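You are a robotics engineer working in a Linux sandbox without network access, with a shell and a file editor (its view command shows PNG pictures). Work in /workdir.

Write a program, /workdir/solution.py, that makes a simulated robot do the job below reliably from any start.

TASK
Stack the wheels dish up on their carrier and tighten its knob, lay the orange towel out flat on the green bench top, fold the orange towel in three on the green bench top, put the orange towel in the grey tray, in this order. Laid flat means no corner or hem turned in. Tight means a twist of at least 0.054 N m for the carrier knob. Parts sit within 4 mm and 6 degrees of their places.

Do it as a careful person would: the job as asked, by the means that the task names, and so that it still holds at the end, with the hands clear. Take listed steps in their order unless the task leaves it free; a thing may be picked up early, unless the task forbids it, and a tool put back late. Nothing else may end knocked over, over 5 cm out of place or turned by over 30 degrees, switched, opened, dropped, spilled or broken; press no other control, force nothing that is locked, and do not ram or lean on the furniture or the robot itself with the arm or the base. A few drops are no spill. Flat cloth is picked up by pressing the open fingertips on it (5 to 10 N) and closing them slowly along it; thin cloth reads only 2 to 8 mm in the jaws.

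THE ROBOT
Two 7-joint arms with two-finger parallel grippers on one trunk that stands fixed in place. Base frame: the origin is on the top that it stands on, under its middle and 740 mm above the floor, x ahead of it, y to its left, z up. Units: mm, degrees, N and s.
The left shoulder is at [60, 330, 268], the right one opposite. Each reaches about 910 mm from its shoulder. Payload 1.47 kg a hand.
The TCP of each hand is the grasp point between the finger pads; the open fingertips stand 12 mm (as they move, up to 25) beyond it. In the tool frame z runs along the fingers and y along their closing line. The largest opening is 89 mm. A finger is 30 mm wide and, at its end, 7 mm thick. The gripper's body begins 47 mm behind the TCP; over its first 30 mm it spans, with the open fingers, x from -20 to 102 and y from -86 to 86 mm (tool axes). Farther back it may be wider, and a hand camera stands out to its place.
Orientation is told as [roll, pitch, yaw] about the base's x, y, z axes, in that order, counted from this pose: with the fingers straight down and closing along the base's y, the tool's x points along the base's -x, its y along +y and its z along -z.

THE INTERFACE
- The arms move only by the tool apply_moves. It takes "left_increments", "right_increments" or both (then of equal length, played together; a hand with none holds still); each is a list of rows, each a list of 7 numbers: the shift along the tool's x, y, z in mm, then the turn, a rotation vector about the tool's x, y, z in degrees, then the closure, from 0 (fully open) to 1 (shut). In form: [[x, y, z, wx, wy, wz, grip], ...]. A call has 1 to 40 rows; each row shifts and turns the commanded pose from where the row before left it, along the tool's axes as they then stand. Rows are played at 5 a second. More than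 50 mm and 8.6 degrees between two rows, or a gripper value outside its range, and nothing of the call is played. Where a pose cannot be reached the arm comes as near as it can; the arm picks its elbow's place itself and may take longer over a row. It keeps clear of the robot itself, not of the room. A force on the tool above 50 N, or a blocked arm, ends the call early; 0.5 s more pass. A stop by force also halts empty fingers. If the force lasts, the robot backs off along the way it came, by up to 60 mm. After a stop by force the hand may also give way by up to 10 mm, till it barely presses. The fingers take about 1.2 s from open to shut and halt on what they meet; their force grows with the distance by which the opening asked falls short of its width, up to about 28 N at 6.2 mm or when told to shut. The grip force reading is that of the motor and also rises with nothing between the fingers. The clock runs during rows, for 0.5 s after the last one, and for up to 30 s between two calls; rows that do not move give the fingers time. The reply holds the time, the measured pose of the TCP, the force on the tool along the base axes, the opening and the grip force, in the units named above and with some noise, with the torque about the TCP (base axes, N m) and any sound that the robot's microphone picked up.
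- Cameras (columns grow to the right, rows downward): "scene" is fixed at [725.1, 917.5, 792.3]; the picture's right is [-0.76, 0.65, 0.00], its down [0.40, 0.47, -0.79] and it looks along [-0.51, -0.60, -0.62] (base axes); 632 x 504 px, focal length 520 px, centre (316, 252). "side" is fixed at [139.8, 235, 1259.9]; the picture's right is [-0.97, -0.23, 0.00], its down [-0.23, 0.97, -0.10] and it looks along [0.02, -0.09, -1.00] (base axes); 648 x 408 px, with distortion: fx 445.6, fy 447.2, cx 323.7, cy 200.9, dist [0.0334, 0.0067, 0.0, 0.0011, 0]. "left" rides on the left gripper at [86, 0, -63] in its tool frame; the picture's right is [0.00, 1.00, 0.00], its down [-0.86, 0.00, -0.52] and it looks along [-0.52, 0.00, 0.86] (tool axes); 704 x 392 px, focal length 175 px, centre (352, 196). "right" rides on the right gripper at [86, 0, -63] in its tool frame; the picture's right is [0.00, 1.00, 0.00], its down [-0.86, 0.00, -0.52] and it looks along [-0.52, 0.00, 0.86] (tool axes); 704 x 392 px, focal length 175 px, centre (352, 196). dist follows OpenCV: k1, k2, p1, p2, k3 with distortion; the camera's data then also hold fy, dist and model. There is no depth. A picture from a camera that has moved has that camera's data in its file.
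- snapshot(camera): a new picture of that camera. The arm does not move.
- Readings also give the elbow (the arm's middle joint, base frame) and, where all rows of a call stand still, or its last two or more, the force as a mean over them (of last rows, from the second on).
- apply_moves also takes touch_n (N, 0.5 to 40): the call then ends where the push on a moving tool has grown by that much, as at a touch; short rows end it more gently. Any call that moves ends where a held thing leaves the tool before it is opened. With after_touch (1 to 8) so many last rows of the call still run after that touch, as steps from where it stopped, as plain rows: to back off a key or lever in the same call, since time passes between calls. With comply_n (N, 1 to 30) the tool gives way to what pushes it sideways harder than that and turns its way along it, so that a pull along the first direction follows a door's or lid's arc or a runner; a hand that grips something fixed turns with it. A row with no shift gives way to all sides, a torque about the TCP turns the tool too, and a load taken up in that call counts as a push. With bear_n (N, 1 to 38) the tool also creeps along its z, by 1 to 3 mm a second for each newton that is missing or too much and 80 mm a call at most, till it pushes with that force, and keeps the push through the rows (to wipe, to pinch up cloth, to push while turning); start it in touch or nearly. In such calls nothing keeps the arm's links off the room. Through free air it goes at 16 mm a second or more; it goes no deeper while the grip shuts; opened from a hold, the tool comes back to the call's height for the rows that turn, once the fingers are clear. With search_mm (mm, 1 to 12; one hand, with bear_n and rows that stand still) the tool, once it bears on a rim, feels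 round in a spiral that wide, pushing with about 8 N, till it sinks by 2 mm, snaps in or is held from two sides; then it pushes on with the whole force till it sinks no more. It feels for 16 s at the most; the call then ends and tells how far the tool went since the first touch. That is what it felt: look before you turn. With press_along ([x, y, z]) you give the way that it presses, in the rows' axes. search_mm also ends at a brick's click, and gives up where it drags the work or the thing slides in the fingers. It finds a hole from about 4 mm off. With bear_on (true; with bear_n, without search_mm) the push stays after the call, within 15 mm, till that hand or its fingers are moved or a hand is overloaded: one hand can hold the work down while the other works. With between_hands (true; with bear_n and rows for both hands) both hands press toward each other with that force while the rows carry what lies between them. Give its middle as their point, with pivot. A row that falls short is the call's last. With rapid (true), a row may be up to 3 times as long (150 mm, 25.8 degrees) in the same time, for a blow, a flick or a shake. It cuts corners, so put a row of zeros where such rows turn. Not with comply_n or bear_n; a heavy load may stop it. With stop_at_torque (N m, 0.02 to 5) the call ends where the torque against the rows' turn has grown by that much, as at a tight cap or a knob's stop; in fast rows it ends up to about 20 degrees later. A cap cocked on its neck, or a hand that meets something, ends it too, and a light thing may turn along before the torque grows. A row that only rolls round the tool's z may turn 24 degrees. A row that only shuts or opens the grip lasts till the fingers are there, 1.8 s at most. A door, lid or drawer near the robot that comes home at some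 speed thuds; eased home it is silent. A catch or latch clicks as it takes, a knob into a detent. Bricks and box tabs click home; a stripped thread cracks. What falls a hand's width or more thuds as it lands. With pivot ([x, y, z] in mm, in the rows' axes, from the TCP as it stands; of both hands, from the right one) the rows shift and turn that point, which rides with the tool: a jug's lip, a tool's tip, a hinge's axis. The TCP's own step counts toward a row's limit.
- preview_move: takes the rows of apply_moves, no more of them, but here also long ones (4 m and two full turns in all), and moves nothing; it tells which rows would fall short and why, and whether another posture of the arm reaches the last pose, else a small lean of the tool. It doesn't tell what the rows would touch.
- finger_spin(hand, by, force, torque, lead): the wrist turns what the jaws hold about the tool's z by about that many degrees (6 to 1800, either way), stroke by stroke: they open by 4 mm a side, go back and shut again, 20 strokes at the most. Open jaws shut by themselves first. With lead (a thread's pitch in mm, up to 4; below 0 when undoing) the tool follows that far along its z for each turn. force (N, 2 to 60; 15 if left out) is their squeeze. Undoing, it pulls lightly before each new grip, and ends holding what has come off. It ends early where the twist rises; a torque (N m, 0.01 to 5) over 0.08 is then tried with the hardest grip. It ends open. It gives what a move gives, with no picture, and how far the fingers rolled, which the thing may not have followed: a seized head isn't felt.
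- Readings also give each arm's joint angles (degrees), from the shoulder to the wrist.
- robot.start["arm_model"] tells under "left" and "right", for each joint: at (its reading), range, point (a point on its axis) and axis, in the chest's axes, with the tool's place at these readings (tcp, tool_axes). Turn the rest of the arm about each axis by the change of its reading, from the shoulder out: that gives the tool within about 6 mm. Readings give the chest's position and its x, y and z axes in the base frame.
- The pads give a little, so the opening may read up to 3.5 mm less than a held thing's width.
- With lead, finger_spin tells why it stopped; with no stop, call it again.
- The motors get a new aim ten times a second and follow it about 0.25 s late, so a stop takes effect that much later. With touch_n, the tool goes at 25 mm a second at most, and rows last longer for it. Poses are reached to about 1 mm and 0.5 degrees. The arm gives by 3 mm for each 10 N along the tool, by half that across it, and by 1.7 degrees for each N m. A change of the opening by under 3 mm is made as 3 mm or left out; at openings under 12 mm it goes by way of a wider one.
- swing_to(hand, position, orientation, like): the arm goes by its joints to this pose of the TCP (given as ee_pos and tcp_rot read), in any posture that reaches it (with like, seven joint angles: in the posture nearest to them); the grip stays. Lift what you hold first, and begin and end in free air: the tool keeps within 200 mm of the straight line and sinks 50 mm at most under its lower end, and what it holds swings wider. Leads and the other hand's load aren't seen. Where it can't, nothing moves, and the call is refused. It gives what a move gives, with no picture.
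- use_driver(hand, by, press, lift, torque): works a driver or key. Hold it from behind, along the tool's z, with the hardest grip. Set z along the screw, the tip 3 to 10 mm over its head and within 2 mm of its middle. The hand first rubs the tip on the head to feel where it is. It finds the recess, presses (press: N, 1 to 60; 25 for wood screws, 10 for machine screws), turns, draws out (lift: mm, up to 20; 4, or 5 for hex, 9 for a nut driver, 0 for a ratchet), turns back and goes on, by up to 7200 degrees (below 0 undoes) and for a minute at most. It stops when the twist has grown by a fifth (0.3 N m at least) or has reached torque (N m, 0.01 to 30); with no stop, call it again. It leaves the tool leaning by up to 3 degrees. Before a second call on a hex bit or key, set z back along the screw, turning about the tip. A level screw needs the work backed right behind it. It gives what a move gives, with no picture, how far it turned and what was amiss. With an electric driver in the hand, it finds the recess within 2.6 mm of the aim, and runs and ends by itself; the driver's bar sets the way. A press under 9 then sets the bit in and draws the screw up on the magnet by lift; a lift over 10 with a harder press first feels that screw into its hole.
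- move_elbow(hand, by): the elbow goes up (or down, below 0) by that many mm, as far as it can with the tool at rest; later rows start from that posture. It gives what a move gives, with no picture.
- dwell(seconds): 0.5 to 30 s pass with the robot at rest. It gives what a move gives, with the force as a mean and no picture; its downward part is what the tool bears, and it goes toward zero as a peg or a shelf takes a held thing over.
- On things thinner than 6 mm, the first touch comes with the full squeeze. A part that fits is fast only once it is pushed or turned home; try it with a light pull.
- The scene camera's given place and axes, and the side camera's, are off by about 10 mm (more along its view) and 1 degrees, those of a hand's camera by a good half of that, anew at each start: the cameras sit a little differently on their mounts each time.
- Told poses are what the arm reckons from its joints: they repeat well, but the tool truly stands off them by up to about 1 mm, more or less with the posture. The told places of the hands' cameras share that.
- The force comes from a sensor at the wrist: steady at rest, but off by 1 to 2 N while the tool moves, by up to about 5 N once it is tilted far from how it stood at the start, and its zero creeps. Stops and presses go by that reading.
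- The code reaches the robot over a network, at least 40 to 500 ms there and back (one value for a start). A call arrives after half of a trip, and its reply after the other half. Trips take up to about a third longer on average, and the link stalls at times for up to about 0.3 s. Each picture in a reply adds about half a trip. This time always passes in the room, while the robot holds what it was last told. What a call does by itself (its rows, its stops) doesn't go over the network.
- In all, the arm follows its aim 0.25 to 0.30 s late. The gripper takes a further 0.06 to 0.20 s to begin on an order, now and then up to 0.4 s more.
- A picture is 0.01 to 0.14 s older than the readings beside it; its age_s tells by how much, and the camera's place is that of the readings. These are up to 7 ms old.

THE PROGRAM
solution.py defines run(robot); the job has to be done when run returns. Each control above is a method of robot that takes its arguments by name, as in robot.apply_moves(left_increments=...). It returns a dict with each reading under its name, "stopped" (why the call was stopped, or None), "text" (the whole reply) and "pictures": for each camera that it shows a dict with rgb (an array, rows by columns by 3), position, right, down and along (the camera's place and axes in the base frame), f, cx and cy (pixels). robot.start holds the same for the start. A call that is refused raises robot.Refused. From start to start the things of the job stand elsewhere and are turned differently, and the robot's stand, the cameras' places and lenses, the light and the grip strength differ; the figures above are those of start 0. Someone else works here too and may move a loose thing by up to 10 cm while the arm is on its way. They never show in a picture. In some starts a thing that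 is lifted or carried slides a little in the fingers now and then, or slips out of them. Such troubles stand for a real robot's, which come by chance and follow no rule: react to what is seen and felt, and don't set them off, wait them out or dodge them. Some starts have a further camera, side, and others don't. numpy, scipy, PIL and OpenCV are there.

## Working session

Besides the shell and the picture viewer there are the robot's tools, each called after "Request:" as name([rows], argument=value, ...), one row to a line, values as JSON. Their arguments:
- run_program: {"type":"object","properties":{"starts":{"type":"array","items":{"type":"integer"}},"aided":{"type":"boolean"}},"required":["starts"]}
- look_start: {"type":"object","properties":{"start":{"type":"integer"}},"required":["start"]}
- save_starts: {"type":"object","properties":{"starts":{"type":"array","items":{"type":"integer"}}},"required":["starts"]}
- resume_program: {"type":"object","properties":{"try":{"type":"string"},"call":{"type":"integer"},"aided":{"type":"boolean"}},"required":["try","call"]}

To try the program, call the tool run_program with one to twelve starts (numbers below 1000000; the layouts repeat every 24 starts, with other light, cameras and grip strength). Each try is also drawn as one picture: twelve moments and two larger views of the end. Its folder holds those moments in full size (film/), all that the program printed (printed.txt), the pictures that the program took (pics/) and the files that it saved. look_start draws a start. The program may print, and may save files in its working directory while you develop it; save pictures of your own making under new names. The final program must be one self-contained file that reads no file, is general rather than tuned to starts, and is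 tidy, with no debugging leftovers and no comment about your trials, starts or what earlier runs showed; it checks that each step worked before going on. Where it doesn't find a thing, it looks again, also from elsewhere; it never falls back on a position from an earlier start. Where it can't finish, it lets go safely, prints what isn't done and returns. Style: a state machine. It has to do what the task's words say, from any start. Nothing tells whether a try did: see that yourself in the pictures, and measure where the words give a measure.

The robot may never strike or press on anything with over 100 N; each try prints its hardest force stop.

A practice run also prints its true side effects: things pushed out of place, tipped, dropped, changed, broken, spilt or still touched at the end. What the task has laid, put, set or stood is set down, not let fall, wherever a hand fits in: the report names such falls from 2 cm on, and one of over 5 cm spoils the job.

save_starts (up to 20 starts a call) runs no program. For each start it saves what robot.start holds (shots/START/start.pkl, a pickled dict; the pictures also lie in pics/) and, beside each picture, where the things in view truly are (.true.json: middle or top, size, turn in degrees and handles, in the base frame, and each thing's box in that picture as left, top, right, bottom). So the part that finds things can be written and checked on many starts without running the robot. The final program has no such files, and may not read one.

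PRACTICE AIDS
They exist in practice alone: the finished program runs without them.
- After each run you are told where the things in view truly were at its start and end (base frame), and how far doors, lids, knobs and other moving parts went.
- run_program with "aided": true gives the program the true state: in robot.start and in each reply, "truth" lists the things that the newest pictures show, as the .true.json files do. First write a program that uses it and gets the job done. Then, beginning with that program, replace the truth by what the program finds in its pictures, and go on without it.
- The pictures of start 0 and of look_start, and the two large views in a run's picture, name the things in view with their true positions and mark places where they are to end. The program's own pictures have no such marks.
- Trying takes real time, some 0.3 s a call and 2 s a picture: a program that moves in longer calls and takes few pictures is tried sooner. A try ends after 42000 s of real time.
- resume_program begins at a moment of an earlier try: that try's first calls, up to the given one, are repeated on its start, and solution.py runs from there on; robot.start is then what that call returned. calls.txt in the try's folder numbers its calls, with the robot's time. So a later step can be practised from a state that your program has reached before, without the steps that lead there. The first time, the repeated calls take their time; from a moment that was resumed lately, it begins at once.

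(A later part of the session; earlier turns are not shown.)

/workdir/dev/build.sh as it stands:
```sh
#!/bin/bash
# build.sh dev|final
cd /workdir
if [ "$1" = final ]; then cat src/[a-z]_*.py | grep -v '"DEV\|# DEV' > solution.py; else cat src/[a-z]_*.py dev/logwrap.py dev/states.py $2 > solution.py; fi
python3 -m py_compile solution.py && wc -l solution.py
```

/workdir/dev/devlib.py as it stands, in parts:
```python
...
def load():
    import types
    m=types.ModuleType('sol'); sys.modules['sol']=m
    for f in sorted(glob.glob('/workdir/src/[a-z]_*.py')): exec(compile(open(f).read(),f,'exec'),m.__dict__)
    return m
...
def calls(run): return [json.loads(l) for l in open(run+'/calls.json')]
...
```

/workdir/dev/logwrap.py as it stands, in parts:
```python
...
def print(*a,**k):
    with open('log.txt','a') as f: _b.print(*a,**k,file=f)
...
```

View /workdir/runs/023_start108/film.png

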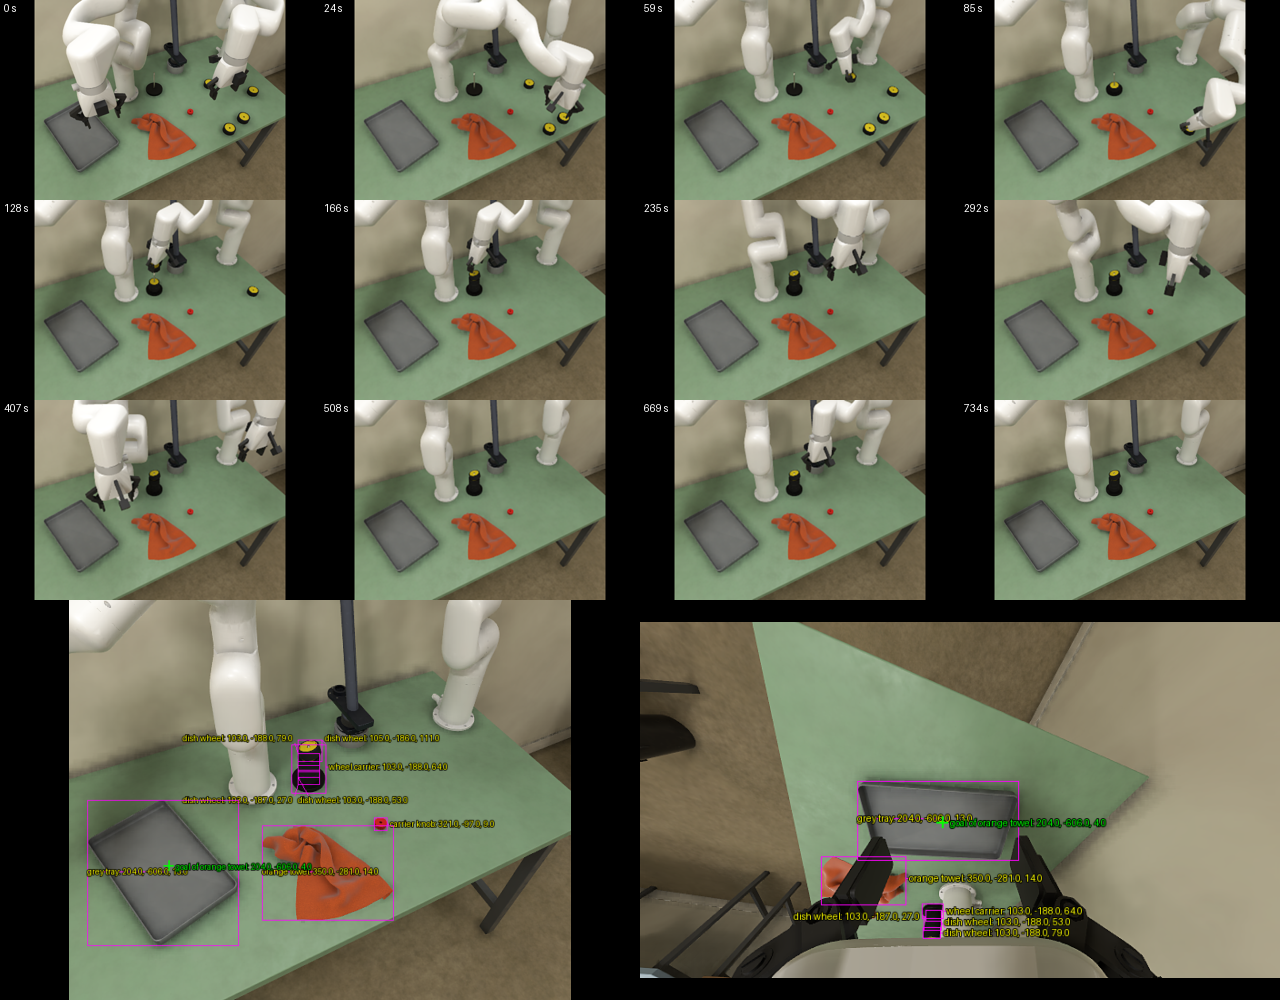

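```bash
cd /workdir; cat dev/show.py | head -40; grep -n "DEV" runs/023_start108/printed.txt | head -3; ls runs/023_start108; python3 dev/show.py 023_start108 78 94 lt
```

```text
import sys; sys.path.insert(0,'/workdir/dev')
from devlib import *
run=glob.glob('/workdir/runs/'+sys.argv[1])[0]; a,b=int(sys.argv[2]),int(sys.argv[3]); hs=sys.argv[4] if len(sys.argv)>4 else 'lr'; J='j' in hs
I=lambda v:'['+' '.join('%.0f'%x for x in v)+']'
F=lambda v:'['+' '.join('%.1f'%x for x in v)+']'
for c in calls(run):
    if not a<=c['n']<=b: continue
    r=c['r']; kw={k:(len(v) if 'incr' in k else v) for k,v in c['kw'].items()}; kw=' '.join(f"{k.replace('_increments','')}={v}" for k,v in kw.items())
    if c['name']=='snapshot':
        print(c['n'],'snap',kw,[ (t['name'][-7:],I(t['centre']),t.get('tilt'),t.get('yaw')) for t in r.get('truth',[]) if 'centre' in t and 'tray' not in t['name'] and 'towel' not in t['name']] if 't' in hs else '',
              [([I(p) for p in t['own_corners']],t['lies_open'],t['top_z']) for t in r.get('truth',[]) if 'towel' in t['name']] if 'c' in hs else ''); continue
    o=f"{c['n']} t={r['clock']:.0f} {c['name'][:6]} {kw}"
    for h in('left','right'):
        if h[0] in hs and (h in kw or c['name']!='apply_moves'): o+=f" |{h[0]} {F(r[h+'_ee_pos'])} {I(r[h+'_tcp_rot'])} w{r[h+'_gripper_width']}"+(f" J{I(r[h+'_joint angles'])} E{I(r[h+'_elbow'])}" if J else f" F{F(r[h+'_contact_force'])} Tz{r[h+'_wrist_torque'][2]} g{r[h+'_finger_force']:.0f}")
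    print(o,(r['stopped'] or '')[:70], '; '.join(l[:200] for l in r['text'].split('\n') if not l.startswith(('left_','right_','chest','clock','stopped','hardest','stops so')) and 'joints allow' not in l))
calls.json
calls.txt
film
film.png
log.txt
pics
printed.txt
solution.py
states.pkl
78 snap camera=left [('carrier', '[103 -187 64]', 0, 147.0), ('h wheel', '[103 -188 53]', 0, 176.0), ('h wheel', '[351 277 13]', 0, 60.0), ('h wheel', '[103 -187 79]', 0, 5.0), ('h wheel', '[104 -187 27]', 0, 19.0), ('er knob', '[321 -97 9]', 0, -14.0)] 
79 t=143 apply_ left=10 rapid=True |l [356.0 280.9 72.9] [0 -11 -149] w88.8 F[0.2 0.1 0.1] Tz-0.03 g0  
80 snap camera=left [('carrier', '[103 -187 64]', 0, 147.0), ('h wheel', '[103 -188 53]', 0, 176.0), ('h wheel', '[351 277 13]', 0, 60.0), ('h wheel', '[103 -187 79]', 0, 5.0), ('h wheel', '[104 -187 27]', 0, 19.0), ('er knob', '[321 -97 9]', 0, -14.0)] 
81 t=145 apply_ left=2 |l [355.3 280.9 54.3] [0 -11 -149] w88.8 F[-0.1 0.2 0.1] Tz-0.02 g0  
82 t=147 apply_ left=5 touch_n=4.0 |l [355.9 279.7 31.0] [0 -11 -149] w88.8 F[0.2 0.0 0.2] Tz-0.03 g0  
83 t=149 apply_ left=1 |l [355.8 279.9 31.1] [0 -11 -149] w55.5 F[0.2 0.0 0.3] Tz-0.03 g27  
84 snap camera=left [('carrier', '[103 -187 64]', 0, 147.0), ('h wheel', '[103 -188 53]', 0, 176.0), ('h wheel', '[351 277 13]', 0, 60.0), ('h wheel', '[103 -187 79]', 0, 5.0), ('h wheel', '[104 -187 27]', 0, 19.0), ('er knob', '[321 -97 9]', 0, -14.0)] 
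85 t=151 apply_ left=3 |l [355.6 280.0 81.2] [0 -11 -149] w55.5 F[0.0 -0.1 -0.1] Tz-0.03 g28  
86 t=157 apply_ left=27 |l [108.2 -183.7 181.5] [0 -11 -149] w55.5 F[0.2 0.1 -0.1] Tz-0.03 g27  
87 snap camera=left [('carrier', '[103 -187 64]', 0, 147.0), ('h wheel', '[103 -188 53]', 0, 176.0), ('h wheel', '[103 -187 163]', 0, 60.0), ('h wheel', '[103 -187 79]', 0, 5.0), ('h wheel', '[104 -187 27]', 0, 19.0), ('er knob', '[321 -97 9]', 0, -14.0)] 
88 t=158 apply_ left=2 |l [107.9 -183.4 162.2] [0 -11 -149] w55.5 F[0.0 0.0 -0.1] Tz-0.03 g28  
89 t=161 apply_ left=10 touch_n=4.0 |l [108.6 -183.5 134.0] [0 -11 -149] w55.5 F[0.2 -0.3 0.0] Tz-0.04 g27  
90 t=162 apply_ left=2 touch_n=10.0 |l [108.7 -183.8 127.0] [0 -11 -149] w55.5 F[0.3 0.0 0.2] Tz-0.03 g27  
91 t=164 apply_ left=4 touch_n=4.0 |l [108.5 -183.6 122.9] [0 -11 -149] w55.5 F[-0.1 1.0 3.6] Tz-0.04 g27  
92 t=166 apply_ left=4 |l [107.9 -183.5 182.1] [0 -11 -149] w77.7 F[0.1 0.0 0.3] Tz-0.03 g0  
93 t=168 apply_ left=4 rapid=True |l [184.5 -105.2 205.8] [0 0 -149] w77.7 F[0.2 -0.3 0.3] Tz-0.03 g0  
94 snap camera=left [('carrier', '[103 -188 64]', 0, 148.0), ('h wheel', '[103 -188 53]', 1, -179.0), ('h wheel', '[105 -186 111]', 16, 40.0), ('h wheel', '[103 -188 79]', 1, 10.0), ('h wheel', '[103 -187 27]', 0, 22.0), ('er knob', '[321 -97 9]', 0, -14.0)] 
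```

```bash
cd /workdir; cat src/b_vision.py
```

```text
# ------------------------------------------------------------------------------------ vision

BENCH_TINT = np.array([0.83, 1.0, 0.78], np.float32)  # red, green and blue, under neutral light


def balanced(image):
    """The image without its camera's colour cast, going by the green bench top."""
    pixels = image[::3, ::3].reshape(-1, 3)
    tints = pixels[pixels[:, 1] > 50.0] / pixels[pixels[:, 1] > 50.0, 1:2]
    bench = tints[(np.abs(tints[:, 0] * tints[:, 2] - 0.62) < 0.16) & (tints[:, 0] < 1.08)]
    return image * BENCH_TINT / np.median(bench, axis=0) if len(bench) > 600 else image


class View:
    """A picture with its camera, corrected by `mount` (shift and rotation vector, camera axes)."""

    def __init__(self, picture, mount=np.zeros(6)):
        self.picture = picture
        self.position, self.axes = mounted(*told_place(picture), mount)
        self.focal = np.array([picture["f"], picture.get("fy", picture["f"])])
        self.middle = np.array([picture["cx"], picture["cy"]]) - 0.5
        image = cv2.GaussianBlur(np.asarray(picture["rgb"], np.float32), (0, 0), 0.7)
        self.red, self.green, self.blue = cv2.split(balanced(image))

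    def project(self, points):
        local = (points - self.position) @ self.axes
        return self.middle + self.focal * local[..., :2] / np.maximum(local[..., 2:], 1.0)

    def on_plane(self, pixels, z):
        """Where the rays through these pixels meet the level z, in plan."""
        flat = (np.asarray(pixels, float) - self.middle) / self.focal
        rays = flat @ self.axes[:, :2].T + self.axes[:, 2]
        return self.position[:2] + rays[..., :2] * (z - self.position[2]) / np.minimum(rays[..., 2:], -1e-3)

    def sample(self, image, points, outside=np.nan):
        pixels = np.clip(self.project(points), -1e4, 1e4).astype(np.float32)
        grid = pixels.reshape(pixels.shape[0], -1, 2)
        values = cv2.remap(np.asarray(image, np.float32), grid, None, cv2.INTER_LINEAR, borderValue=outside)
        return values.reshape(pixels.shape[:-1])

    def shows(self, points):
        """Whether the points lie within the picture and clear of the hand's own fingers."""
        column, row = np.moveaxis(self.project(points), -1, 0)
        aside, below = np.abs(column - self.middle[0]) / self.focal[0], (row - self.middle[1]) / self.focal[1]
        inside = (np.minimum(column, row) > 2) & (column < self.red.shape[1] - 3) & (row < self.red.shape[0] - 3)
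        return inside & ((below < 0.24) | (aside > 0.45 + below))

    def is_above(self, points):
        """Whether the camera looks down on the points steeply enough to place them well."""
        return length(points[..., :2] - self.position[:2]) < 1.7 * self.position[2]

    def greenness(self):
        return np.clip(np.minimum(2 * self.green - self.red - self.blue, 5 * (self.green - self.red)), 0, None)

    def warmth(self):
        return (self.red - self.green - 0.6 * np.maximum(self.green - self.blue, 0)) / (self.red + 15)

    def bench_mask(self):
        return (self.greenness() > 0.17 * self.green + 2) & (self.blue > 0.55 * self.green) & (self.green > 35)

    def hub_mask(self):
        return (self.blue < 0.72 * self.green - 8) & (self.green > 0.8 * self.red) & (self.green < 1.1 * self.red)

    def knob_mask(self):
        return (self.warmth() > 0.28) & (self.green - self.blue < 0.16 * (self.red - self.blue))

    def dark_mask(self):
        return ~self.bench_mask() & ~self.towel_mask() & (self.green < 135)

    def towel_mask(self):
        return self.warmth() > 0.15


def told_place(picture):
    axes = np.column_stack([picture["right"], picture["down"], picture["along"]])
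    return np.array(picture["position"], float), axes


def mounted(position, axes, mount):
    return position + axes @ mount[:3], axes @ Rotation.from_rotvec(mount[3:], degrees=True).as_matrix()


def blobs(mask, least):
    """The pixels (column, row) of each patch of the mask, the largest first."""
    _, labels, stats, _ = cv2.connectedComponentsWithStats(mask.astype(np.uint8))
    sizes = stats[1:, cv2.CC_STAT_AREA]
    return [np.argwhere(labels == index + 1)[:, ::-1] for index in np.argsort(-sizes)[:20] if sizes[index] >= least]


def level_grid(low, high, cell, z):
    x, y = np.meshgrid(np.arange(low[0], high[0], cell), np.arange(low[1], high[1], cell))
    return np.stack([x, y, np.full_like(x, z)], -1)


Fit = namedtuple("Fit", "centre angle grown share")


def round_rim(radius):
    normals = compass(np.arange(0.0, 360.0, 4.0))
    return radius * normals, normals


def oblong_rim(long_side, short_side):
    points, normals = [], []
    for angle in (0.0, 90.0, 180.0, 270.0):
        for t in np.linspace(-0.85, 0.85, 22):
            points.append((compass(angle) + t * compass(angle + 90)) * [long_side / 2, short_side / 2])
            normals.append(compass(angle))
    return np.array(points), np.array(normals)


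def fit_prism(view, feature, rim, heights, centre, angle=0.0, reach=8.0):
    """Fit the silhouette of an upright prism to where `feature` falls off most steeply outward."""
    centre, grown, share = np.array(centre[:2], float), 0.0, 0.0
    for span in (reach, reach / 2, 0.0):
        arms, normals = turned(rim[0], angle), turned(rim[1], angle)
        facing = ((view.position[:2] - centre - arms) * normals).sum(1) > 0
        points = np.column_stack([centre + arms, np.where(facing, *heights)])
        outward = np.column_stack([normals, np.zeros(len(normals))])
        per_mm = np.maximum(length(view.project(points + outward) - view.project(points)), 0.1)
        offsets = np.maximum(span, 2.5 / per_mm)[:, None] * np.linspace(-1, 1, 41)
        profile = view.sample(feature, points[:, None] + offsets[..., None] * outward[:, None])
        fall = np.nan_to_num(profile[:, :-4] - profile[:, 4:]).clip(0)
        steepest = fall.argmax(1)
        near = np.abs(offsets[:, 2:-2] - offsets[np.arange(len(fall)), steepest + 2][:, None]) * per_mm[:, None] < 2.0
        mass = (fall - 0.5 * fall.max(1, keepdims=True)).clip(0) * near + 1e-9
        found = (mass * offsets[:, 2:-2]).sum(1) / mass.sum(1)
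        slope = fall.max(1) / ((offsets[:, 4] - offsets[:, 0]) * per_mm)
        clear = slope > max(0.3 * np.percentile(slope, 75), 2.5)
        if clear.sum() < 12:
            return Fit(centre, angle, grown, 0.0)
        lever = np.radians(arms[:, 0] * normals[:, 1] - arms[:, 1] * normals[:, 0])
        terms = np.column_stack([normals, lever, np.ones(len(normals))])
        change, scale = np.zeros(4), np.maximum(0.5, 0.6 / per_mm)
        for softness in (8.0, 4.0, 2.0, 1.0, 1.0, 1.0):
            weights = clear / scale ** 2 / (1 + ((found - terms @ change) / (softness * scale)) ** 2) ** 2
            prior = np.diag([1e-6, 1e-6, 1e-6, 0.02 * weights.sum() + 1e-6])
            change = np.linalg.solve(terms.T * weights @ terms + prior, terms.T * weights @ found)
        centre, angle, grown = centre + change[:2], angle + change[2], change[3]
        share = np.mean(clear & (np.abs(found - terms @ change) < 1.6 * scale))
    return Fit(centre, angle, grown, share)


def fit_hub(view, centre, z=HUB_HEIGHT):
    return fit_prism(view, view.red + view.green - 1.5 * view.blue, round_rim(HUB_RADIUS), (z, z), centre, reach=6.0)


def fit_knob(view, centre, z=0.0):
    heights = (z + KNOB_NECK, z + KNOB_HEIGHT)
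    return fit_prism(view, view.red - view.green, round_rim(KNOB_RADIUS), heights, centre, reach=6.0)


def fit_foot(view, centre):
    return fit_prism(view, -view.green - 2 * view.greenness(), round_rim(FOOT_RADIUS), (0.0, FOOT_HEIGHT), centre)


class Bench:
    """The outline of the green top, as far as the views show it."""

    def __init__(self, views):
        below = []
        for view in views:
            for patch in blobs(view.bench_mask(), 1500):
                points = view.on_plane(patch, 0.0)
                below.append(points[view.is_above(points)])
        if sum(map(len, below)) < 1500:
            raise Setback("the bench top is not in view")
        points = np.concatenate(below).astype(np.float32)
        self.corners = cv2.convexHull(points)[:, 0].astype(float)
        self.inward = turned(unit(np.roll(self.corners, -1, 0) - self.corners), 90.0)
        self.low, self.high = self.corners.min(0), self.corners.max(0)

    def margin(self, points):
        """How far inside the outline the points lie."""
        return (points[..., :2] @ self.inward.T - (self.corners * self.inward).sum(1)).min(-1)


def ring_share(view, mask, centre, radius, z):
    """How much of a level circle the mask covers."""
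    ring = centre + round_rim(radius)[0]
    return view.sample(mask, np.column_stack([ring, np.full(len(ring), z)]), 0.0).mean()


def find_hubs(view, bench, z=HUB_HEIGHT):
    """Fits of the yellow hubs at this level."""
    fits = []
    for patch in blobs(view.hub_mask(), 25):
        points = view.on_plane(patch, z)
        centre = (points.min(0) + points.max(0)) / 2
        if bench.margin(centre) > -10 and 28 < np.ptp(points, axis=0).max() < 65:
            fit = fit_hub(view, centre, z)
            if fit.share > 0.6 and -2.5 < fit.grown < 3.4 and all(length(fit.centre - f.centre) > 30 for f in fits):
                fits.append(fit)
    return fits


def patch_middle(mask, near):
    """The pixel in the middle of the mask's patch around the given pixel; NaN where there is none."""
    whole = cv2.morphologyEx(mask.astype(np.uint8), cv2.MORPH_OPEN, np.ones((2, 2)))
    moments = [cv2.moments(cv2.convexHull(patch.astype(np.float32))) for patch in blobs(whole, 150)]
    middles = [np.array([m["m10"], m["m01"]]) / m["m00"] for m in moments if m["m00"] > 0]
    return next((middle for middle in middles if length(middle - near) < 25.0), np.full(2, np.nan))


def find_knobs(view, bench):
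    fits = []
    for patch in blobs(view.knob_mask(), 15):
        points = view.on_plane(patch, KNOB_HEIGHT - 4.0)
        if bench.margin(points.mean(0)) > -10 and 18 < np.ptp(points, axis=0).max() < 75:
            fit = fit_knob(view, points.mean(0))
            red = ring_share(view, view.knob_mask(), fit.centre, 8.0, KNOB_HEIGHT - 4.0)
            on_hub = ring_share(view, view.hub_mask(), fit.centre, 24.0, KNOB_HEIGHT)
            if fit.share > 0.45 and -4.5 < fit.grown < 2.5 and red > 0.7 and on_hub < 0.3:
                fits.append(fit)
    return fits


def wheel_topple(view, centre):
    """By how many quarter turns a wheel is off dish up: the dish is bright, its hollow back is shaded."""
    yellow = view.red + view.green - 2 * view.blue
    rim = max(ring_share(view, yellow, centre, radius, HUB_HEIGHT) for radius in (20.0, 21.0, 22.0, 23.0))
    return 0 if ring_share(view, yellow, centre, 15.0, HUB_HEIGHT) > 0.83 * rim else 2


def knob_topple(view, centre):
    """By how many quarter turns the knob is off upright, going by where its bore lies in a slanting view."""
    places = level_grid(centre - 10.0, centre + 10.1, 0.5, KNOB_HEIGHT)
    red = view.sample(view.red, places, 0.0)
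    around = cv2.morphologyEx(red, cv2.MORPH_CLOSE, cv2.getStructuringElement(cv2.MORPH_ELLIPSE, (19, 19)))
    light = cv2.GaussianBlur(red / (around + 1.0), (0, 0), 2.0)
    beyond, beside = turned(places.reshape(-1, 3)[light.argmin(), :2] - centre, -bearing(centre - view.position[:2]))
    print("DEV bore", np.round([beyond, beside], 1), light.min().round(2))
    if light.min() > 0.7 or abs(beside) > 2.0 or not -3.0 < beyond < 4.5:
        return 1
    return 2 if beyond > 0.7 else 0


def is_foot(view, fit, least_share):
    green = ring_share(view, view.bench_mask(), fit.centre, FOOT_RADIUS - 9.0, FOOT_HEIGHT / 2)
    return fit.share > least_share and -3.5 < fit.grown < 1.5 and green < 0.17 and view.shows(at_height(fit.centre, 0.0))


def count_stack(view, carrier):
    """How many wheels are on the carrier, by the level at which a hub fits over its foot."""
    misfits = [4.0]
    for count in range(1, WHEEL_COUNT + 1):
        fit = fit_hub(view, carrier, hub_level(count))
        seen = fit.share > 0.45 and ring_share(view, view.hub_mask(), fit.centre, 19.0, hub_level(count)) > 0.4
        misfits.append(0.5 * length(fit.centre - carrier) + abs(fit.grown) if seen else math.inf)
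    return int(np.argmin(misfits))


def hub_level(count):
    """Height of the top hub when so many wheels are on the carrier."""
    return FOOT_HEIGHT + (count - 1) * WHEEL_HEIGHT + HUB_HEIGHT


def shape_match(evidence, shape, cell):
    """At each cell of a plan, the mean evidence within the shape less that just around it."""
    reach = cell * math.ceil((length(np.array(shape.half)) + shape.radius + 22.0) / cell)
    gap = shape.gap(level_grid((-reach, -reach), (reach + 1, reach + 1), cell, 0.0))
    inside, around = gap < 0, (gap >= 0) & (gap < 22.0)
    return cv2.filter2D(evidence, -1, inside / inside.sum() - around / around.sum(), borderType=cv2.BORDER_CONSTANT)


def find_carriers(view, bench):
    """Fits of the carrier's dark round foot, bare or under its wheels."""
    cell = 3.0
    grid = level_grid(bench.low, bench.high, cell, 0.0)
    dark = view.dark_mask()
    covered = np.minimum(view.sample(dark, grid, 0.0), view.sample(dark, grid + [0, 0, FOOT_HEIGHT], 0.0))
    match = shape_match(covered * (bench.margin(grid) > 0), Block((0, 0), FOOT_RADIUS - 2.0, 0.0), cell)
    places = list(grid[(match == cv2.dilate(match, np.ones((15, 15)))) & (match > 0.55) & view.shows(grid)][:12])
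    places += [fit.centre for count in range(WHEEL_COUNT) for fit in find_hubs(view, bench, hub_level(count + 1))]
    fits = [fit_foot(view, place) for place in places
            if min(block.gap(place) for block in TRUNK + PEDESTALS) > FOOT_RADIUS - 10]
    return [fit for fit in fits if is_foot(view, fit, 0.57)]


def find_towels(view, bench):
    fits = []
    for patch in blobs(view.towel_mask(), 300):
        points = view.on_plane(patch, 10.0)
        points = points[bench.margin(points) > 0]
        if len(points) > len(patch) / 2 and cv2.contourArea(cv2.convexHull(points.astype(np.float32))) > 6000.0:
            fits.append(Fit(points.mean(0), 0.0, 0.0, min(len(points) / 8000.0, 1.0)))
    return fits


def tray_outline(tray):
    return Block(tray.centre, 0.0, TRAY_HEIGHT, (TRAY_LENGTH / 2, TRAY_WIDTH / 2), tray.angle)


def tray_walls(tray):
    sides = ((TRAY_LENGTH, TRAY_WIDTH), (TRAY_WIDTH, TRAY_LENGTH)) * 2
    return [Block(tray.centre + compass(tray.angle + 90.0 * index) * (across / 2 - 2.5), 3.0, TRAY_HEIGHT,
                  (2.5, along / 2), tray.angle + 90.0 * index) for index, (across, along) in enumerate(sides)]


def find_trays(view, bench):
    cell = 6.0
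    grid = level_grid(bench.low, bench.high, cell, TRAY_HEIGHT - 5)
    grey = ~view.bench_mask() & (view.green > 40) & (np.abs(view.red - view.blue) < 0.3 * view.green)
    evidence = view.sample(grey + 0.6 * view.towel_mask() - view.bench_mask(), grid, 0.0) * (bench.margin(grid) > 0)
    best = (-math.inf, None, None)
    for angle in np.arange(-90.0, 90.0, 4.0):
        match = shape_match(evidence, tray_outline(Fit((0, 0), angle, 0.0, 0.0)), cell)
        if match.max() > best[0]:
            best = (match.max(), grid.reshape(-1, 3)[match.argmax()], angle)
    fit = fit_prism(view, -150 * view.greenness() / (view.green + 20), oblong_rim(TRAY_LENGTH, TRAY_WIDTH),
                    (0.0, TRAY_HEIGHT), best[1], best[2], reach=20.0)
    return [fit] if best[0] > 1.1 and fit.share > 0.5 and abs(fit.grown) < 8.0 else []


Corner = namedtuple("Corner", "point inward angle arms merit index")
Oblong = namedtuple("Oblong", "centre angle length width")


def oblong_corners(oblong, inset=0.0):
    """Far left, far right, near left and near right corner, looking along the oblong's angle."""
    half = np.array([oblong.length, oblong.width]) / 2 - inset
    return oblong.centre + turned(np.array([(1, 1), (1, -1), (-1, 1), (-1, -1)]) * half, oblong.angle)


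class Outline:
    """The towel's outline in plan, counterclockwise, as one view shows it."""

    STEP = 2.0

    def __init__(self, view, near, z=2.0):
        grid = level_grid(near - 330.0, near + 330.0, 1.0, z)
        mask = (view.sample(view.warmth(), grid, -1.0) > 0.12).astype(np.uint8)
        loops = cv2.findContours(mask, cv2.RETR_EXTERNAL, cv2.CHAIN_APPROX_NONE)[0]
        loop = max(loops, key=cv2.contourArea, default=None)
        if loop is None or cv2.contourArea(loop) < 6000.0:
            raise Setback("the towel is not where it was")
        closed = np.concatenate([loop[:1, 0], loop[::-1, 0]]) + grid[0, 0, :2]
        run = np.concatenate([[0.0], np.cumsum(length(np.diff(closed, axis=0)))])
        points = np.stack([np.interp(np.arange(0.0, run[-1], self.STEP), run, axis) for axis in closed.T], -1)
        self.points = (np.roll(points, 1, 0) + 2 * points + np.roll(points, -1, 0)) / 4
        self.area = cv2.contourArea(loop)
        self.is_whole = view.shows(np.column_stack([points, np.full(len(points), z)])).all()
        centre, sides, angle = cv2.minAreaRect(self.points.astype(np.float32))
        self.box = Oblong(np.array(centre), wrap(angle + 90.0 * (sides[1] > sides[0]), 180.0), max(sides), min(sides))

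    def depth(self, point):
        """How far inside the outline the point lies."""
        return cv2.pointPolygonTest(self.points.astype(np.float32), tuple(map(float, point[:2])), True)

    def tip(self, way):
        """The point that lies farthest along the bearing."""
        return self.points[(self.points @ compass(way)).argmax()]

    def bluntness(self, way):
        """How far the tip along this diagonal falls short of the square corner that its two sides would make."""
        near = self.points[length(self.points - self.tip(way)) < 60.0] - self.tip(way)
        return sum((near @ compass(way + turn)).max() for turn in (-45.0, 45.0)) / math.sqrt(2.0)

    def shortfalls(self, one, two):
        """How far the outline falls short of the straight line between two of its points, all along it."""
        return np.array([-self.depth(point) for point in resampled([one, two], 25)])

    def is_still_in(self, view, near):
        """Whether a later view shows this outline around the given point."""
        points = level_grid(near - 48.0, near + 49.0, 6.0, 2.0).reshape(-1, 3)
        depths = np.array([self.depth(point) for point in points])
        parallax = 8.0 if self.area > 0.85 * self.box.length * self.box.width else 18.0
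        telling = view.shows(points) & (np.abs(depths) > parallax)
        cloth = view.sample(view.towel_mask(), points, 0.0) > 0.5
        return cloth[telling & (depths > 0)].sum() >= 0.75 * (telling & (depths > 0)).sum() and (
            cloth[telling & (depths < 0)].sum() <= 0.3 * (telling & (depths < 0)).sum())

    def corners(self):
        """The tips of the outline; their merit is near 1 where they look like a corner of the cloth."""
        points = self.points
        turn = wrap(bearing(np.roll(points, -9, 0) - points) - bearing(points - np.roll(points, 9, 0)))
        peaks = (turn > 32.0) & (turn == np.max([np.roll(turn, by) for by in range(-8, 9)], axis=0))
        corners = []
        for index in np.flatnonzero(peaks):
            sides = [points[(index + way * np.arange(2, 46)) % len(points)] for way in (1, -1)]
            arms = [unit(side[10] - side[1]) for side in sides]
            straight = [self.straight_run(side) for side in sides]
            angle = (bearing(arms[1]) - bearing(arms[0])) % 360.0
            merit = math.exp(-((angle - 88.0) / 26.0) ** 2) * (0.3 + 0.4 * min(straight) + 0.3 * max(straight))
            corners.append(Corner(points[index], compass(bearing(arms[0]) + angle / 2), angle, arms, merit, index))
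        return corners

    @staticmethod
    def straight_run(side):
        """The part of a stretch of outline that runs straight from its start."""
        for end in range(4, len(side)):
            if np.abs((side[:end] - side[0]) @ turned(unit(side[end] - side[0]), 90.0)).max() > 2.5:
                return end / len(side)
        return 1.0


class HandEye:
    """Works out how the hand cameras really sit, from hubs seen from several poses."""

    SPREAD = np.array([6.0, 6.0, 8.0, 0.8, 0.8, 0.8])

    def __init__(self):
        self.mount = {hand: np.zeros(6) for hand in HANDS}
        self.marks = {hand: [] for hand in HANDS}
        self.sightings = {hand: [] for hand in HANDS}

    def is_known(self, hand):
        return len(self.sightings[hand]) >= 2 * len(self.marks[hand]) + 2

    def learn(self, hand, view, fits):
        marks = self.marks[hand]
        for fit in fits:
            if fit.share < 0.85:
                continue
            gate = (0.03 if self.is_known(hand) else 0.12) * length(at_height(fit.centre, 0) - view.position)
            gaps = [length(mark - fit.centre) for mark in marks] + [gate]
            index = int(np.argmin(gaps))
            if index == len(marks):
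                marks.append(fit.centre)
            pixel = view.project(at_height(fit.centre, HUB_HEIGHT))
            self.sightings[hand].append((index, *told_place(view.picture), pixel))
        if len(self.sightings[hand]) > len(marks):
            self.solve(hand, view)

    def solve(self, hand, lens):
        index, positions, axes, pixels = (np.array(column) for column in zip(*self.sightings[hand]))

        def misses(unknowns):
            places, turns = mounted(positions, axes, unknowns[:6])
            hubs = np.column_stack([unknowns[6:].reshape(-1, 2)[index], np.full(len(index), HUB_HEIGHT)])
            local = ((hubs - places)[:, None] @ turns)[:, 0]
            miss = (lens.middle + lens.focal * local[:, :2] / local[:, 2:] - pixels) / (0.25 + 40.0 / local[:, 2:])
            return np.concatenate([miss.ravel(), unknowns[:6] / self.SPREAD])

        guess = np.concatenate([self.mount[hand], np.ravel(self.marks[hand])])
        answer = least_squares(misses, guess, loss="soft_l1", f_scale=2.0, max_nfev=25).x
        self.mount[hand], self.marks[hand] = answer[:6], list(answer[6:].reshape(-1, 2))
```

```bash
cd /workdir; ls runs/023_start108/film; cat dev/sn.py; python3 - <<'E'
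import json
c=json.load(open('/workdir/runs/023_start108/calls.json'))
print(type(c), len(c))
for x in (c if isinstance(c,list) else c['calls'])[89:94]:
    print(json.dumps(x)[:700])
E
sed -n 88,96p runs/023_start108/calls.txt | cut -c1-250
```

```text
00_0s.png
01_24s.png
02_59s.png
03_85s.png
04_128s.png
05_166s.png
06_235s.png
07_292s.png
08_407s.png
09_508s.png
10_669s.png
11_734s.png
"""sn.py RUN_startS:call ... : those snapshots side by side (tmp/b.png)"""
import sys; sys.path.insert(0,'/workdir/dev')
from devlib import *
ims=[]
for a in sys.argv[1:]:
    run,n=a.split(':'); f,cam,last,tr,n=[x for x in shots('/workdir/runs/'+run) if x[4]>=int(n)][0]
    im=cv2.imread(f); cv2.putText(im,f'{run} #{n} {cam}',(4,14),0,.5,(255,255,255)); ims.append(im); print(f)
cv2.imwrite('/workdir/tmp/b.png',grid(ims,2))
88 158.4 s apply_moves
89 161.2 s apply_moves
90 162.4 s apply_moves
91 164.0 s apply_moves
92 166.0 s apply_moves
93 167.7 s apply_moves
94 167.9 s snapshot
95 169.7 s dwell
96 171.3 s apply_movesTraceback (most recent call last):
  File "<stdin>", line 2, in <module>
    return loads(fp.read(),
        cls=cls, object_hook=object_hook,
        parse_float=parse_float, parse_int=parse_int,
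        parse_constant=parse_constant, object_pairs_hook=object_pairs_hook, **kw)
    return _default_decoder.decode(s)
           ~~~~~~~~~~~~~~~~~~~~~~~^^^
    raise JSONDecodeError("Extra data", s, end)
json.decoder.JSONDecodeError: Extra data: line 2 column 1 (char 4451)
```

```bash
cd /workdir; sed -n 91,94p runs/023_start108/calls.json | cut -c1-600; python3 - <<'E'
import cv2,numpy as np
a=[cv2.imread(f'/workdir/runs/023_start108/film/{n}.png') for n in ('04_128s','05_166s','06_235s')]
print(a[0].shape)
o=[cv2.resize(i[90:260,190:360],None,fx=3,fy=3,interpolation=cv2.INTER_CUBIC) for i in a]
cv2.imwrite('/workdir/tmp/a.png',np.hstack(o))
E
python3 dev/sn.py 023_start108:87 023_start108:94
```

```text
{"n": 90, "name": "apply_moves", "kw": {"left_increments": [[0.6678, -0.0, 3.4357, 0.0, 0.0, 0.0, 1.0], [0.6678, -0.0, 3.4357, 0.0, 0.0, 0.0, 1.0]], "touch_n": 10.0}, "wall": 186.5, "r": {"stopped": null, "text": "clock: 162.4\nleft_ee_pos: [108.7, -183.8, 127.0]\nleft_tcp_rot: [0.2, -11.0, -149.2]\nleft_contact_force: [0.3, 0.0, 0.2]\nleft_wrist_torque: [-0.01, 0.04, -0.03]\nleft_gripper_width: 55.5\nleft_finger_force: 26.9\nleft_joint angles: [56.3, 14.5, 26.1, 119.9, 5.6, 42.8, 108.3]\nleft_elbow: [107.1, 218.0, 539.8]\nright_ee_pos: [218.9, -767.1, 239.7]\nright_tcp_rot: [-0.2, 0.0, 110.1]
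{"n": 91, "name": "apply_moves", "kw": {"left_increments": [[0.2862, -0.0, 1.4724, 0.0, 0.0, 0.0, 1.0], [0.2862, -0.0, 1.4724, 0.0, 0.0, 0.0, 1.0], [0.2862, -0.0, 1.4724, 0.0, 0.0, 0.0, 1.0], [0.2862, -0.0, 1.4724, 0.0, 0.0, 0.0, 1.0]], "touch_n": 4.0}, "wall": 189.3, "r": {"stopped": null, "text": "clock: 164.0\nleft_ee_pos: [108.5, -183.6, 122.9]\nleft_tcp_rot: [0.1, -11.0, -149.2]\nleft_contact_force: [-0.1, 1.0, 3.6]\nleft_wrist_torque: [0.12, 0.04, -0.04]\nleft_gripper_width: 55.5\nleft_finger_force: 27.4\nleft_joint angles: [56.4, 15.0, 26.0, 120.0, 5.4, 42.3, 108.4]\nleft_elbow: [107.9,
{"n": 92, "name": "apply_moves", "kw": {"left_increments": [[0.0, 0.0, 0.0, 0.0, 0.0, 0.0, 0.1226], [-3.8798, 0.0, -19.9598, 0.0, 0.0, 0.0, 0.1226], [-3.8798, 0.0, -19.9598, 0.0, 0.0, 0.0, 0.1226], [-3.8798, 0.0, -19.9598, 0.0, 0.0, 0.0, 0.1226]]}, "wall": 192.1, "r": {"stopped": null, "text": "clock: 166.0\nleft_ee_pos: [107.9, -183.5, 182.1]\nleft_tcp_rot: [0.2, -11.0, -149.1]\nleft_contact_force: [0.1, 0.0, 0.3]\nleft_wrist_torque: [-0.01, 0.0, -0.03]\nleft_gripper_width: 77.7\nleft_finger_force: 0.1\nleft_joint angles: [55.4, 9.3, 26.8, 116.1, 7.5, 51.4, 108.0]\nleft_elbow: [94.1, 239.1, 5
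{"n": 93, "name": "apply_moves", "kw": {"left_increments": [[34.6577, -6.6072, -14.5574, -0.4462, 3.6804, 0.0607, 0.1226], [33.8513, -9.2258, -12.1615, 0.003, 3.6804, 0.032, 0.1226], [32.6966, -11.7487, -9.8646, 0.451, 3.6388, 0.0177, 0.1226], [0.0, 0.0, 0.0, 0.0, 0.0, 0.0, 0.1226]], "rapid": true}, "wall": 193.5, "r": {"stopped": null, "text": "clock: 167.7\nleft_ee_pos: [184.5, -105.2, 205.8]\nleft_tcp_rot: [0.2, 0.0, -149.2]\nleft_contact_force: [0.2, -0.3, 0.3]\nleft_wrist_torque: [0.04, 0.01, -0.03]\nleft_gripper_width: 77.7\nleft_finger_force: 0.0\nleft_joint angles: [50.9, -2.1, 22.9, 1
(400, 640, 3)
/workdir/runs/023_start108/pics/110_left.png
/workdir/runs/023_start108/pics/118_left.png
```

View /workdir/tmp/a.png

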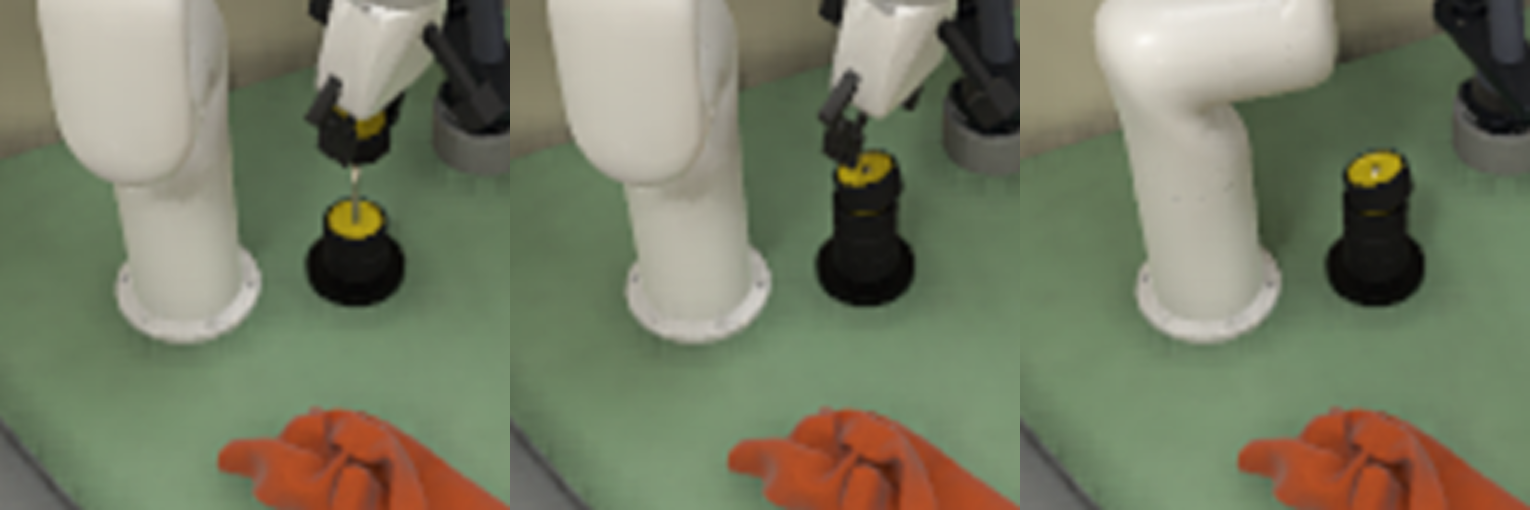

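View /workdir/tmp/b.png

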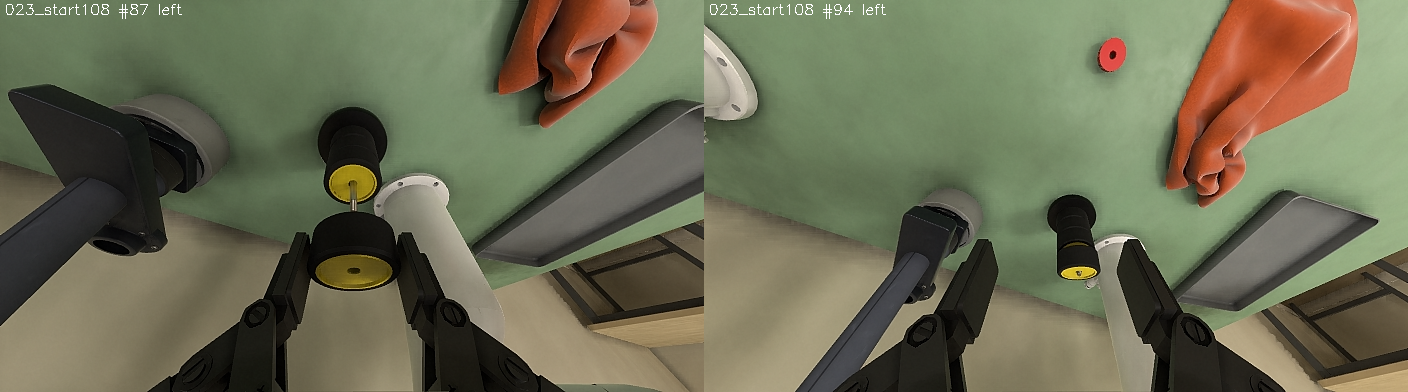

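```bash
cd /workdir; cat dev/rs.py; cat dev/states.py; cat dev/x11.py | head -40; ls -lt dev | head -8; grep -n "press_stack" -r tmp/*.py runs/021*/solution.py | head -3
```

```text
"""rs.py RUN_startS call [xfile]: dev build that goes on from the state saved at that call"""
import sys,pickle,base64,os,json,zlib
run='/workdir/runs/'+sys.argv[1]; S=[]
with open(run+'/states.pkl','rb') as f:
    while True:
        try: S.append(pickle.load(f))
        except EOFError: break
if len(sys.argv)<3: print(' '.join('%s#%d'%(s['state'],s['n']) for s in S)); sys.exit()
s=[s for s in S if s['n']==int(sys.argv[2])][0]
first=json.loads(open(run+'/calls.json').readline())['r']; s['model']=first.get('arm_model') or json.load(open('/workdir/dev/mounts.json'))['model']
x="import base64 as _64, zlib as _z\n_S=_pk.loads(_z.decompress(_64.b64decode(%r)))\n"%base64.b64encode(zlib.compress(pickle.dumps(s))).decode()+'''
def _resumed(robot):
    robot.n=_S['n']; robot.start={**robot.dwell(seconds=0.5),'arm_model':_S['model']}
    job=Job(robot); return job,_restore(job,_S)
def _go(job,state,until=(),steps=200,seconds=900):
    t0=job.cell.arms.reading['clock']
    for k in range(steps):
        print('DEV',state.name,job.robot.n,job.cell.arms.reading['clock'],job.cell.stacked,job.cell.carrier); state=job.step(state)
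        if state is State.DONE or state.name in until or job.cell.arms.reading['clock']>t0+seconds: break
    print('DEV end',state.name,job.robot.n); return state
def _run(robot):
    _go(*_resumed(robot),**%s)
'''%(os.environ.get('GO','{}'))
if len(sys.argv)>3: x+=open(sys.argv[3]).read()
open('/workdir/tmp/x.py','w').write(x); os.system('/workdir/dev/build.sh dev /workdir/tmp/x.py'); print(s['state'])

import pickle as _pk, enum as _enum
def _dump(o,seen):
    if isinstance(o,_enum.Enum): return ('E',type(o).__name__,o.name)
    if isinstance(o,tuple) and type(o).__name__=='Part': return ('G',o.name.upper())
    if isinstance(o,tuple): return ('T',type(o).__name__,[_dump(v,seen) for v in o])
    if isinstance(o,list): return ('L',[_dump(v,seen) for v in o])
    if isinstance(o,dict): return ('D',type(o).__name__,[(_dump(k,seen),_dump(v,seen)) for k,v in o.items()])
    if type(o).__name__ in ('Cell','Arms') and seen: return ('R',type(o).__name__)
    if type(o).__name__ in ('HandEye','Bench','Outline','Clasp','Scoop'): return ('O',type(o).__name__,_fields(o))
    if isinstance(o,np.ndarray): return ('A',o.tolist())
    if isinstance(o,np.generic): return ('V',o.item())
    return ('V',o)
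def _fields(o): return {k:_dump(v,True) for k,v in vars(o).items() if k not in('robot','reading','linkage')}
def _save_state(job,state,n,path='states.pkl'):
    with open(path,'ab') as f: _pk.dump(dict(n=n,state=state.name,cell=_fields(job.cell),arms=_fields(job.cell.arms),carrier=_fields(job.carrier),towel=_fields(job.towel)),f)
def _load(d,job):
    k=d[0]; G=globals()
    if k=='E': return G[d[1]][d[2]]
    if k=='G': return G[d[1]]
    if k=='T': v=[_load(x,job) for x in d[2]]; return tuple(v) if d[1]=='tuple' else G[d[1]](*v)
    if k=='L': return [_load(x,job) for x in d[1]]
    if k=='D': v={_load(a,job):_load(b,job) for a,b in d[2]}; return Counter(v) if d[1]=='Counter' else v
    if k=='R': return job.cell if d[1]=='Cell' else job.cell.arms
    if k=='O': o=G[d[1]].__new__(G[d[1]]); _fill(o,d[2],job); return o
    if k=='A': return np.array(d[1])
    return d[1]
def _fill(o,fields,job):
    for k,v in fields.items(): setattr(o,k,_load(v,job))
def _restore(job,s):
    for o,k in((job.cell,'cell'),(job.cell.arms,'arms'),(job.carrier,'carrier'),(job.towel,'towel')): _fill(o,s[k],job)
    return State[s['state']]
_step=Job.step
def _saving_step(self,state):
    _save_state(self,state,self.robot.n); return _step(self,state)
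Job.step=_saving_step
def _parts(robot,label):
    T=[t for cam in ('scene',) for t in robot.snapshot(camera=cam).get('truth') or [] if t['name'] in('dish wheel','carrier knob')]
    print('X',label,robot.n,[(t['name'][-5:],t.get('tilt'),np.round(t['centre']).astype(int).tolist()) for t in T if t['centre'][2]<30 and (t.get('tilt',0)>3 or 'knob' in t['name'])])
def _run(robot):
    """tips a wheel and the knob over on purpose, then lets the program put them right"""
    job=Job(robot); cw=job.carrier; cell=job.cell; state=State.SURVEY; rng=np.random.default_rng(int(abs(robot.start['right_ee_pos'][0])*10))
    todo={'wheel':2,'knob':int(rng.integers(1,3))}; sw,sk=cell.see_wheel,cell.see_knob
    def lie(f,name):
        def g(hand,near):
            seen,q=f(hand,near); print('X sees',name,q); return seen,(q or todo.get(name,0))
        return g
    Cell.see_wheel=staticmethod(lie(sw,'wheel')); Cell.see_knob=staticmethod(lie(sk,'knob'))
    for k in range(70):
        print('DEV',state.name,robot.n,cell.arms.reading['clock'],cell.stacked,cell.carrier)
        if state is State.TURN_OVER: todo.pop(cw.toppled.part.name,None)
        new=job.step(state)
        if state is State.TURN_OVER: _parts(robot,'after turn')
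        state=new
        if state is State.CHECK_TOWEL or cell.arms.reading['clock']>_LIMIT: break
_LIMIT=620
total 244
-rw-r--r-- 1 agent agent 2705 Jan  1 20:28 dry.py
-rw-r--r-- 1 agent agent 3598 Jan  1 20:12 fakebot.py
-rw-r--r-- 1 agent agent 1698 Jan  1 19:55 fromstate.py
-rw-r--r-- 1 agent agent  466 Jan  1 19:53 rooms.py
-rw-r--r-- 1 agent agent 1262 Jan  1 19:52 jumps.py
-rw-r--r-- 1 agent agent 1084 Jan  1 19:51 folded.py
-rw-r--r-- 1 agent agent 1556 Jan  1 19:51 wallfit.py
runs/021_start114/solution.py:1504:    def press_stack(self):
runs/021_start114/solution.py:2233:            State.PRESS_STACK: self.carrier.press_stack,
```

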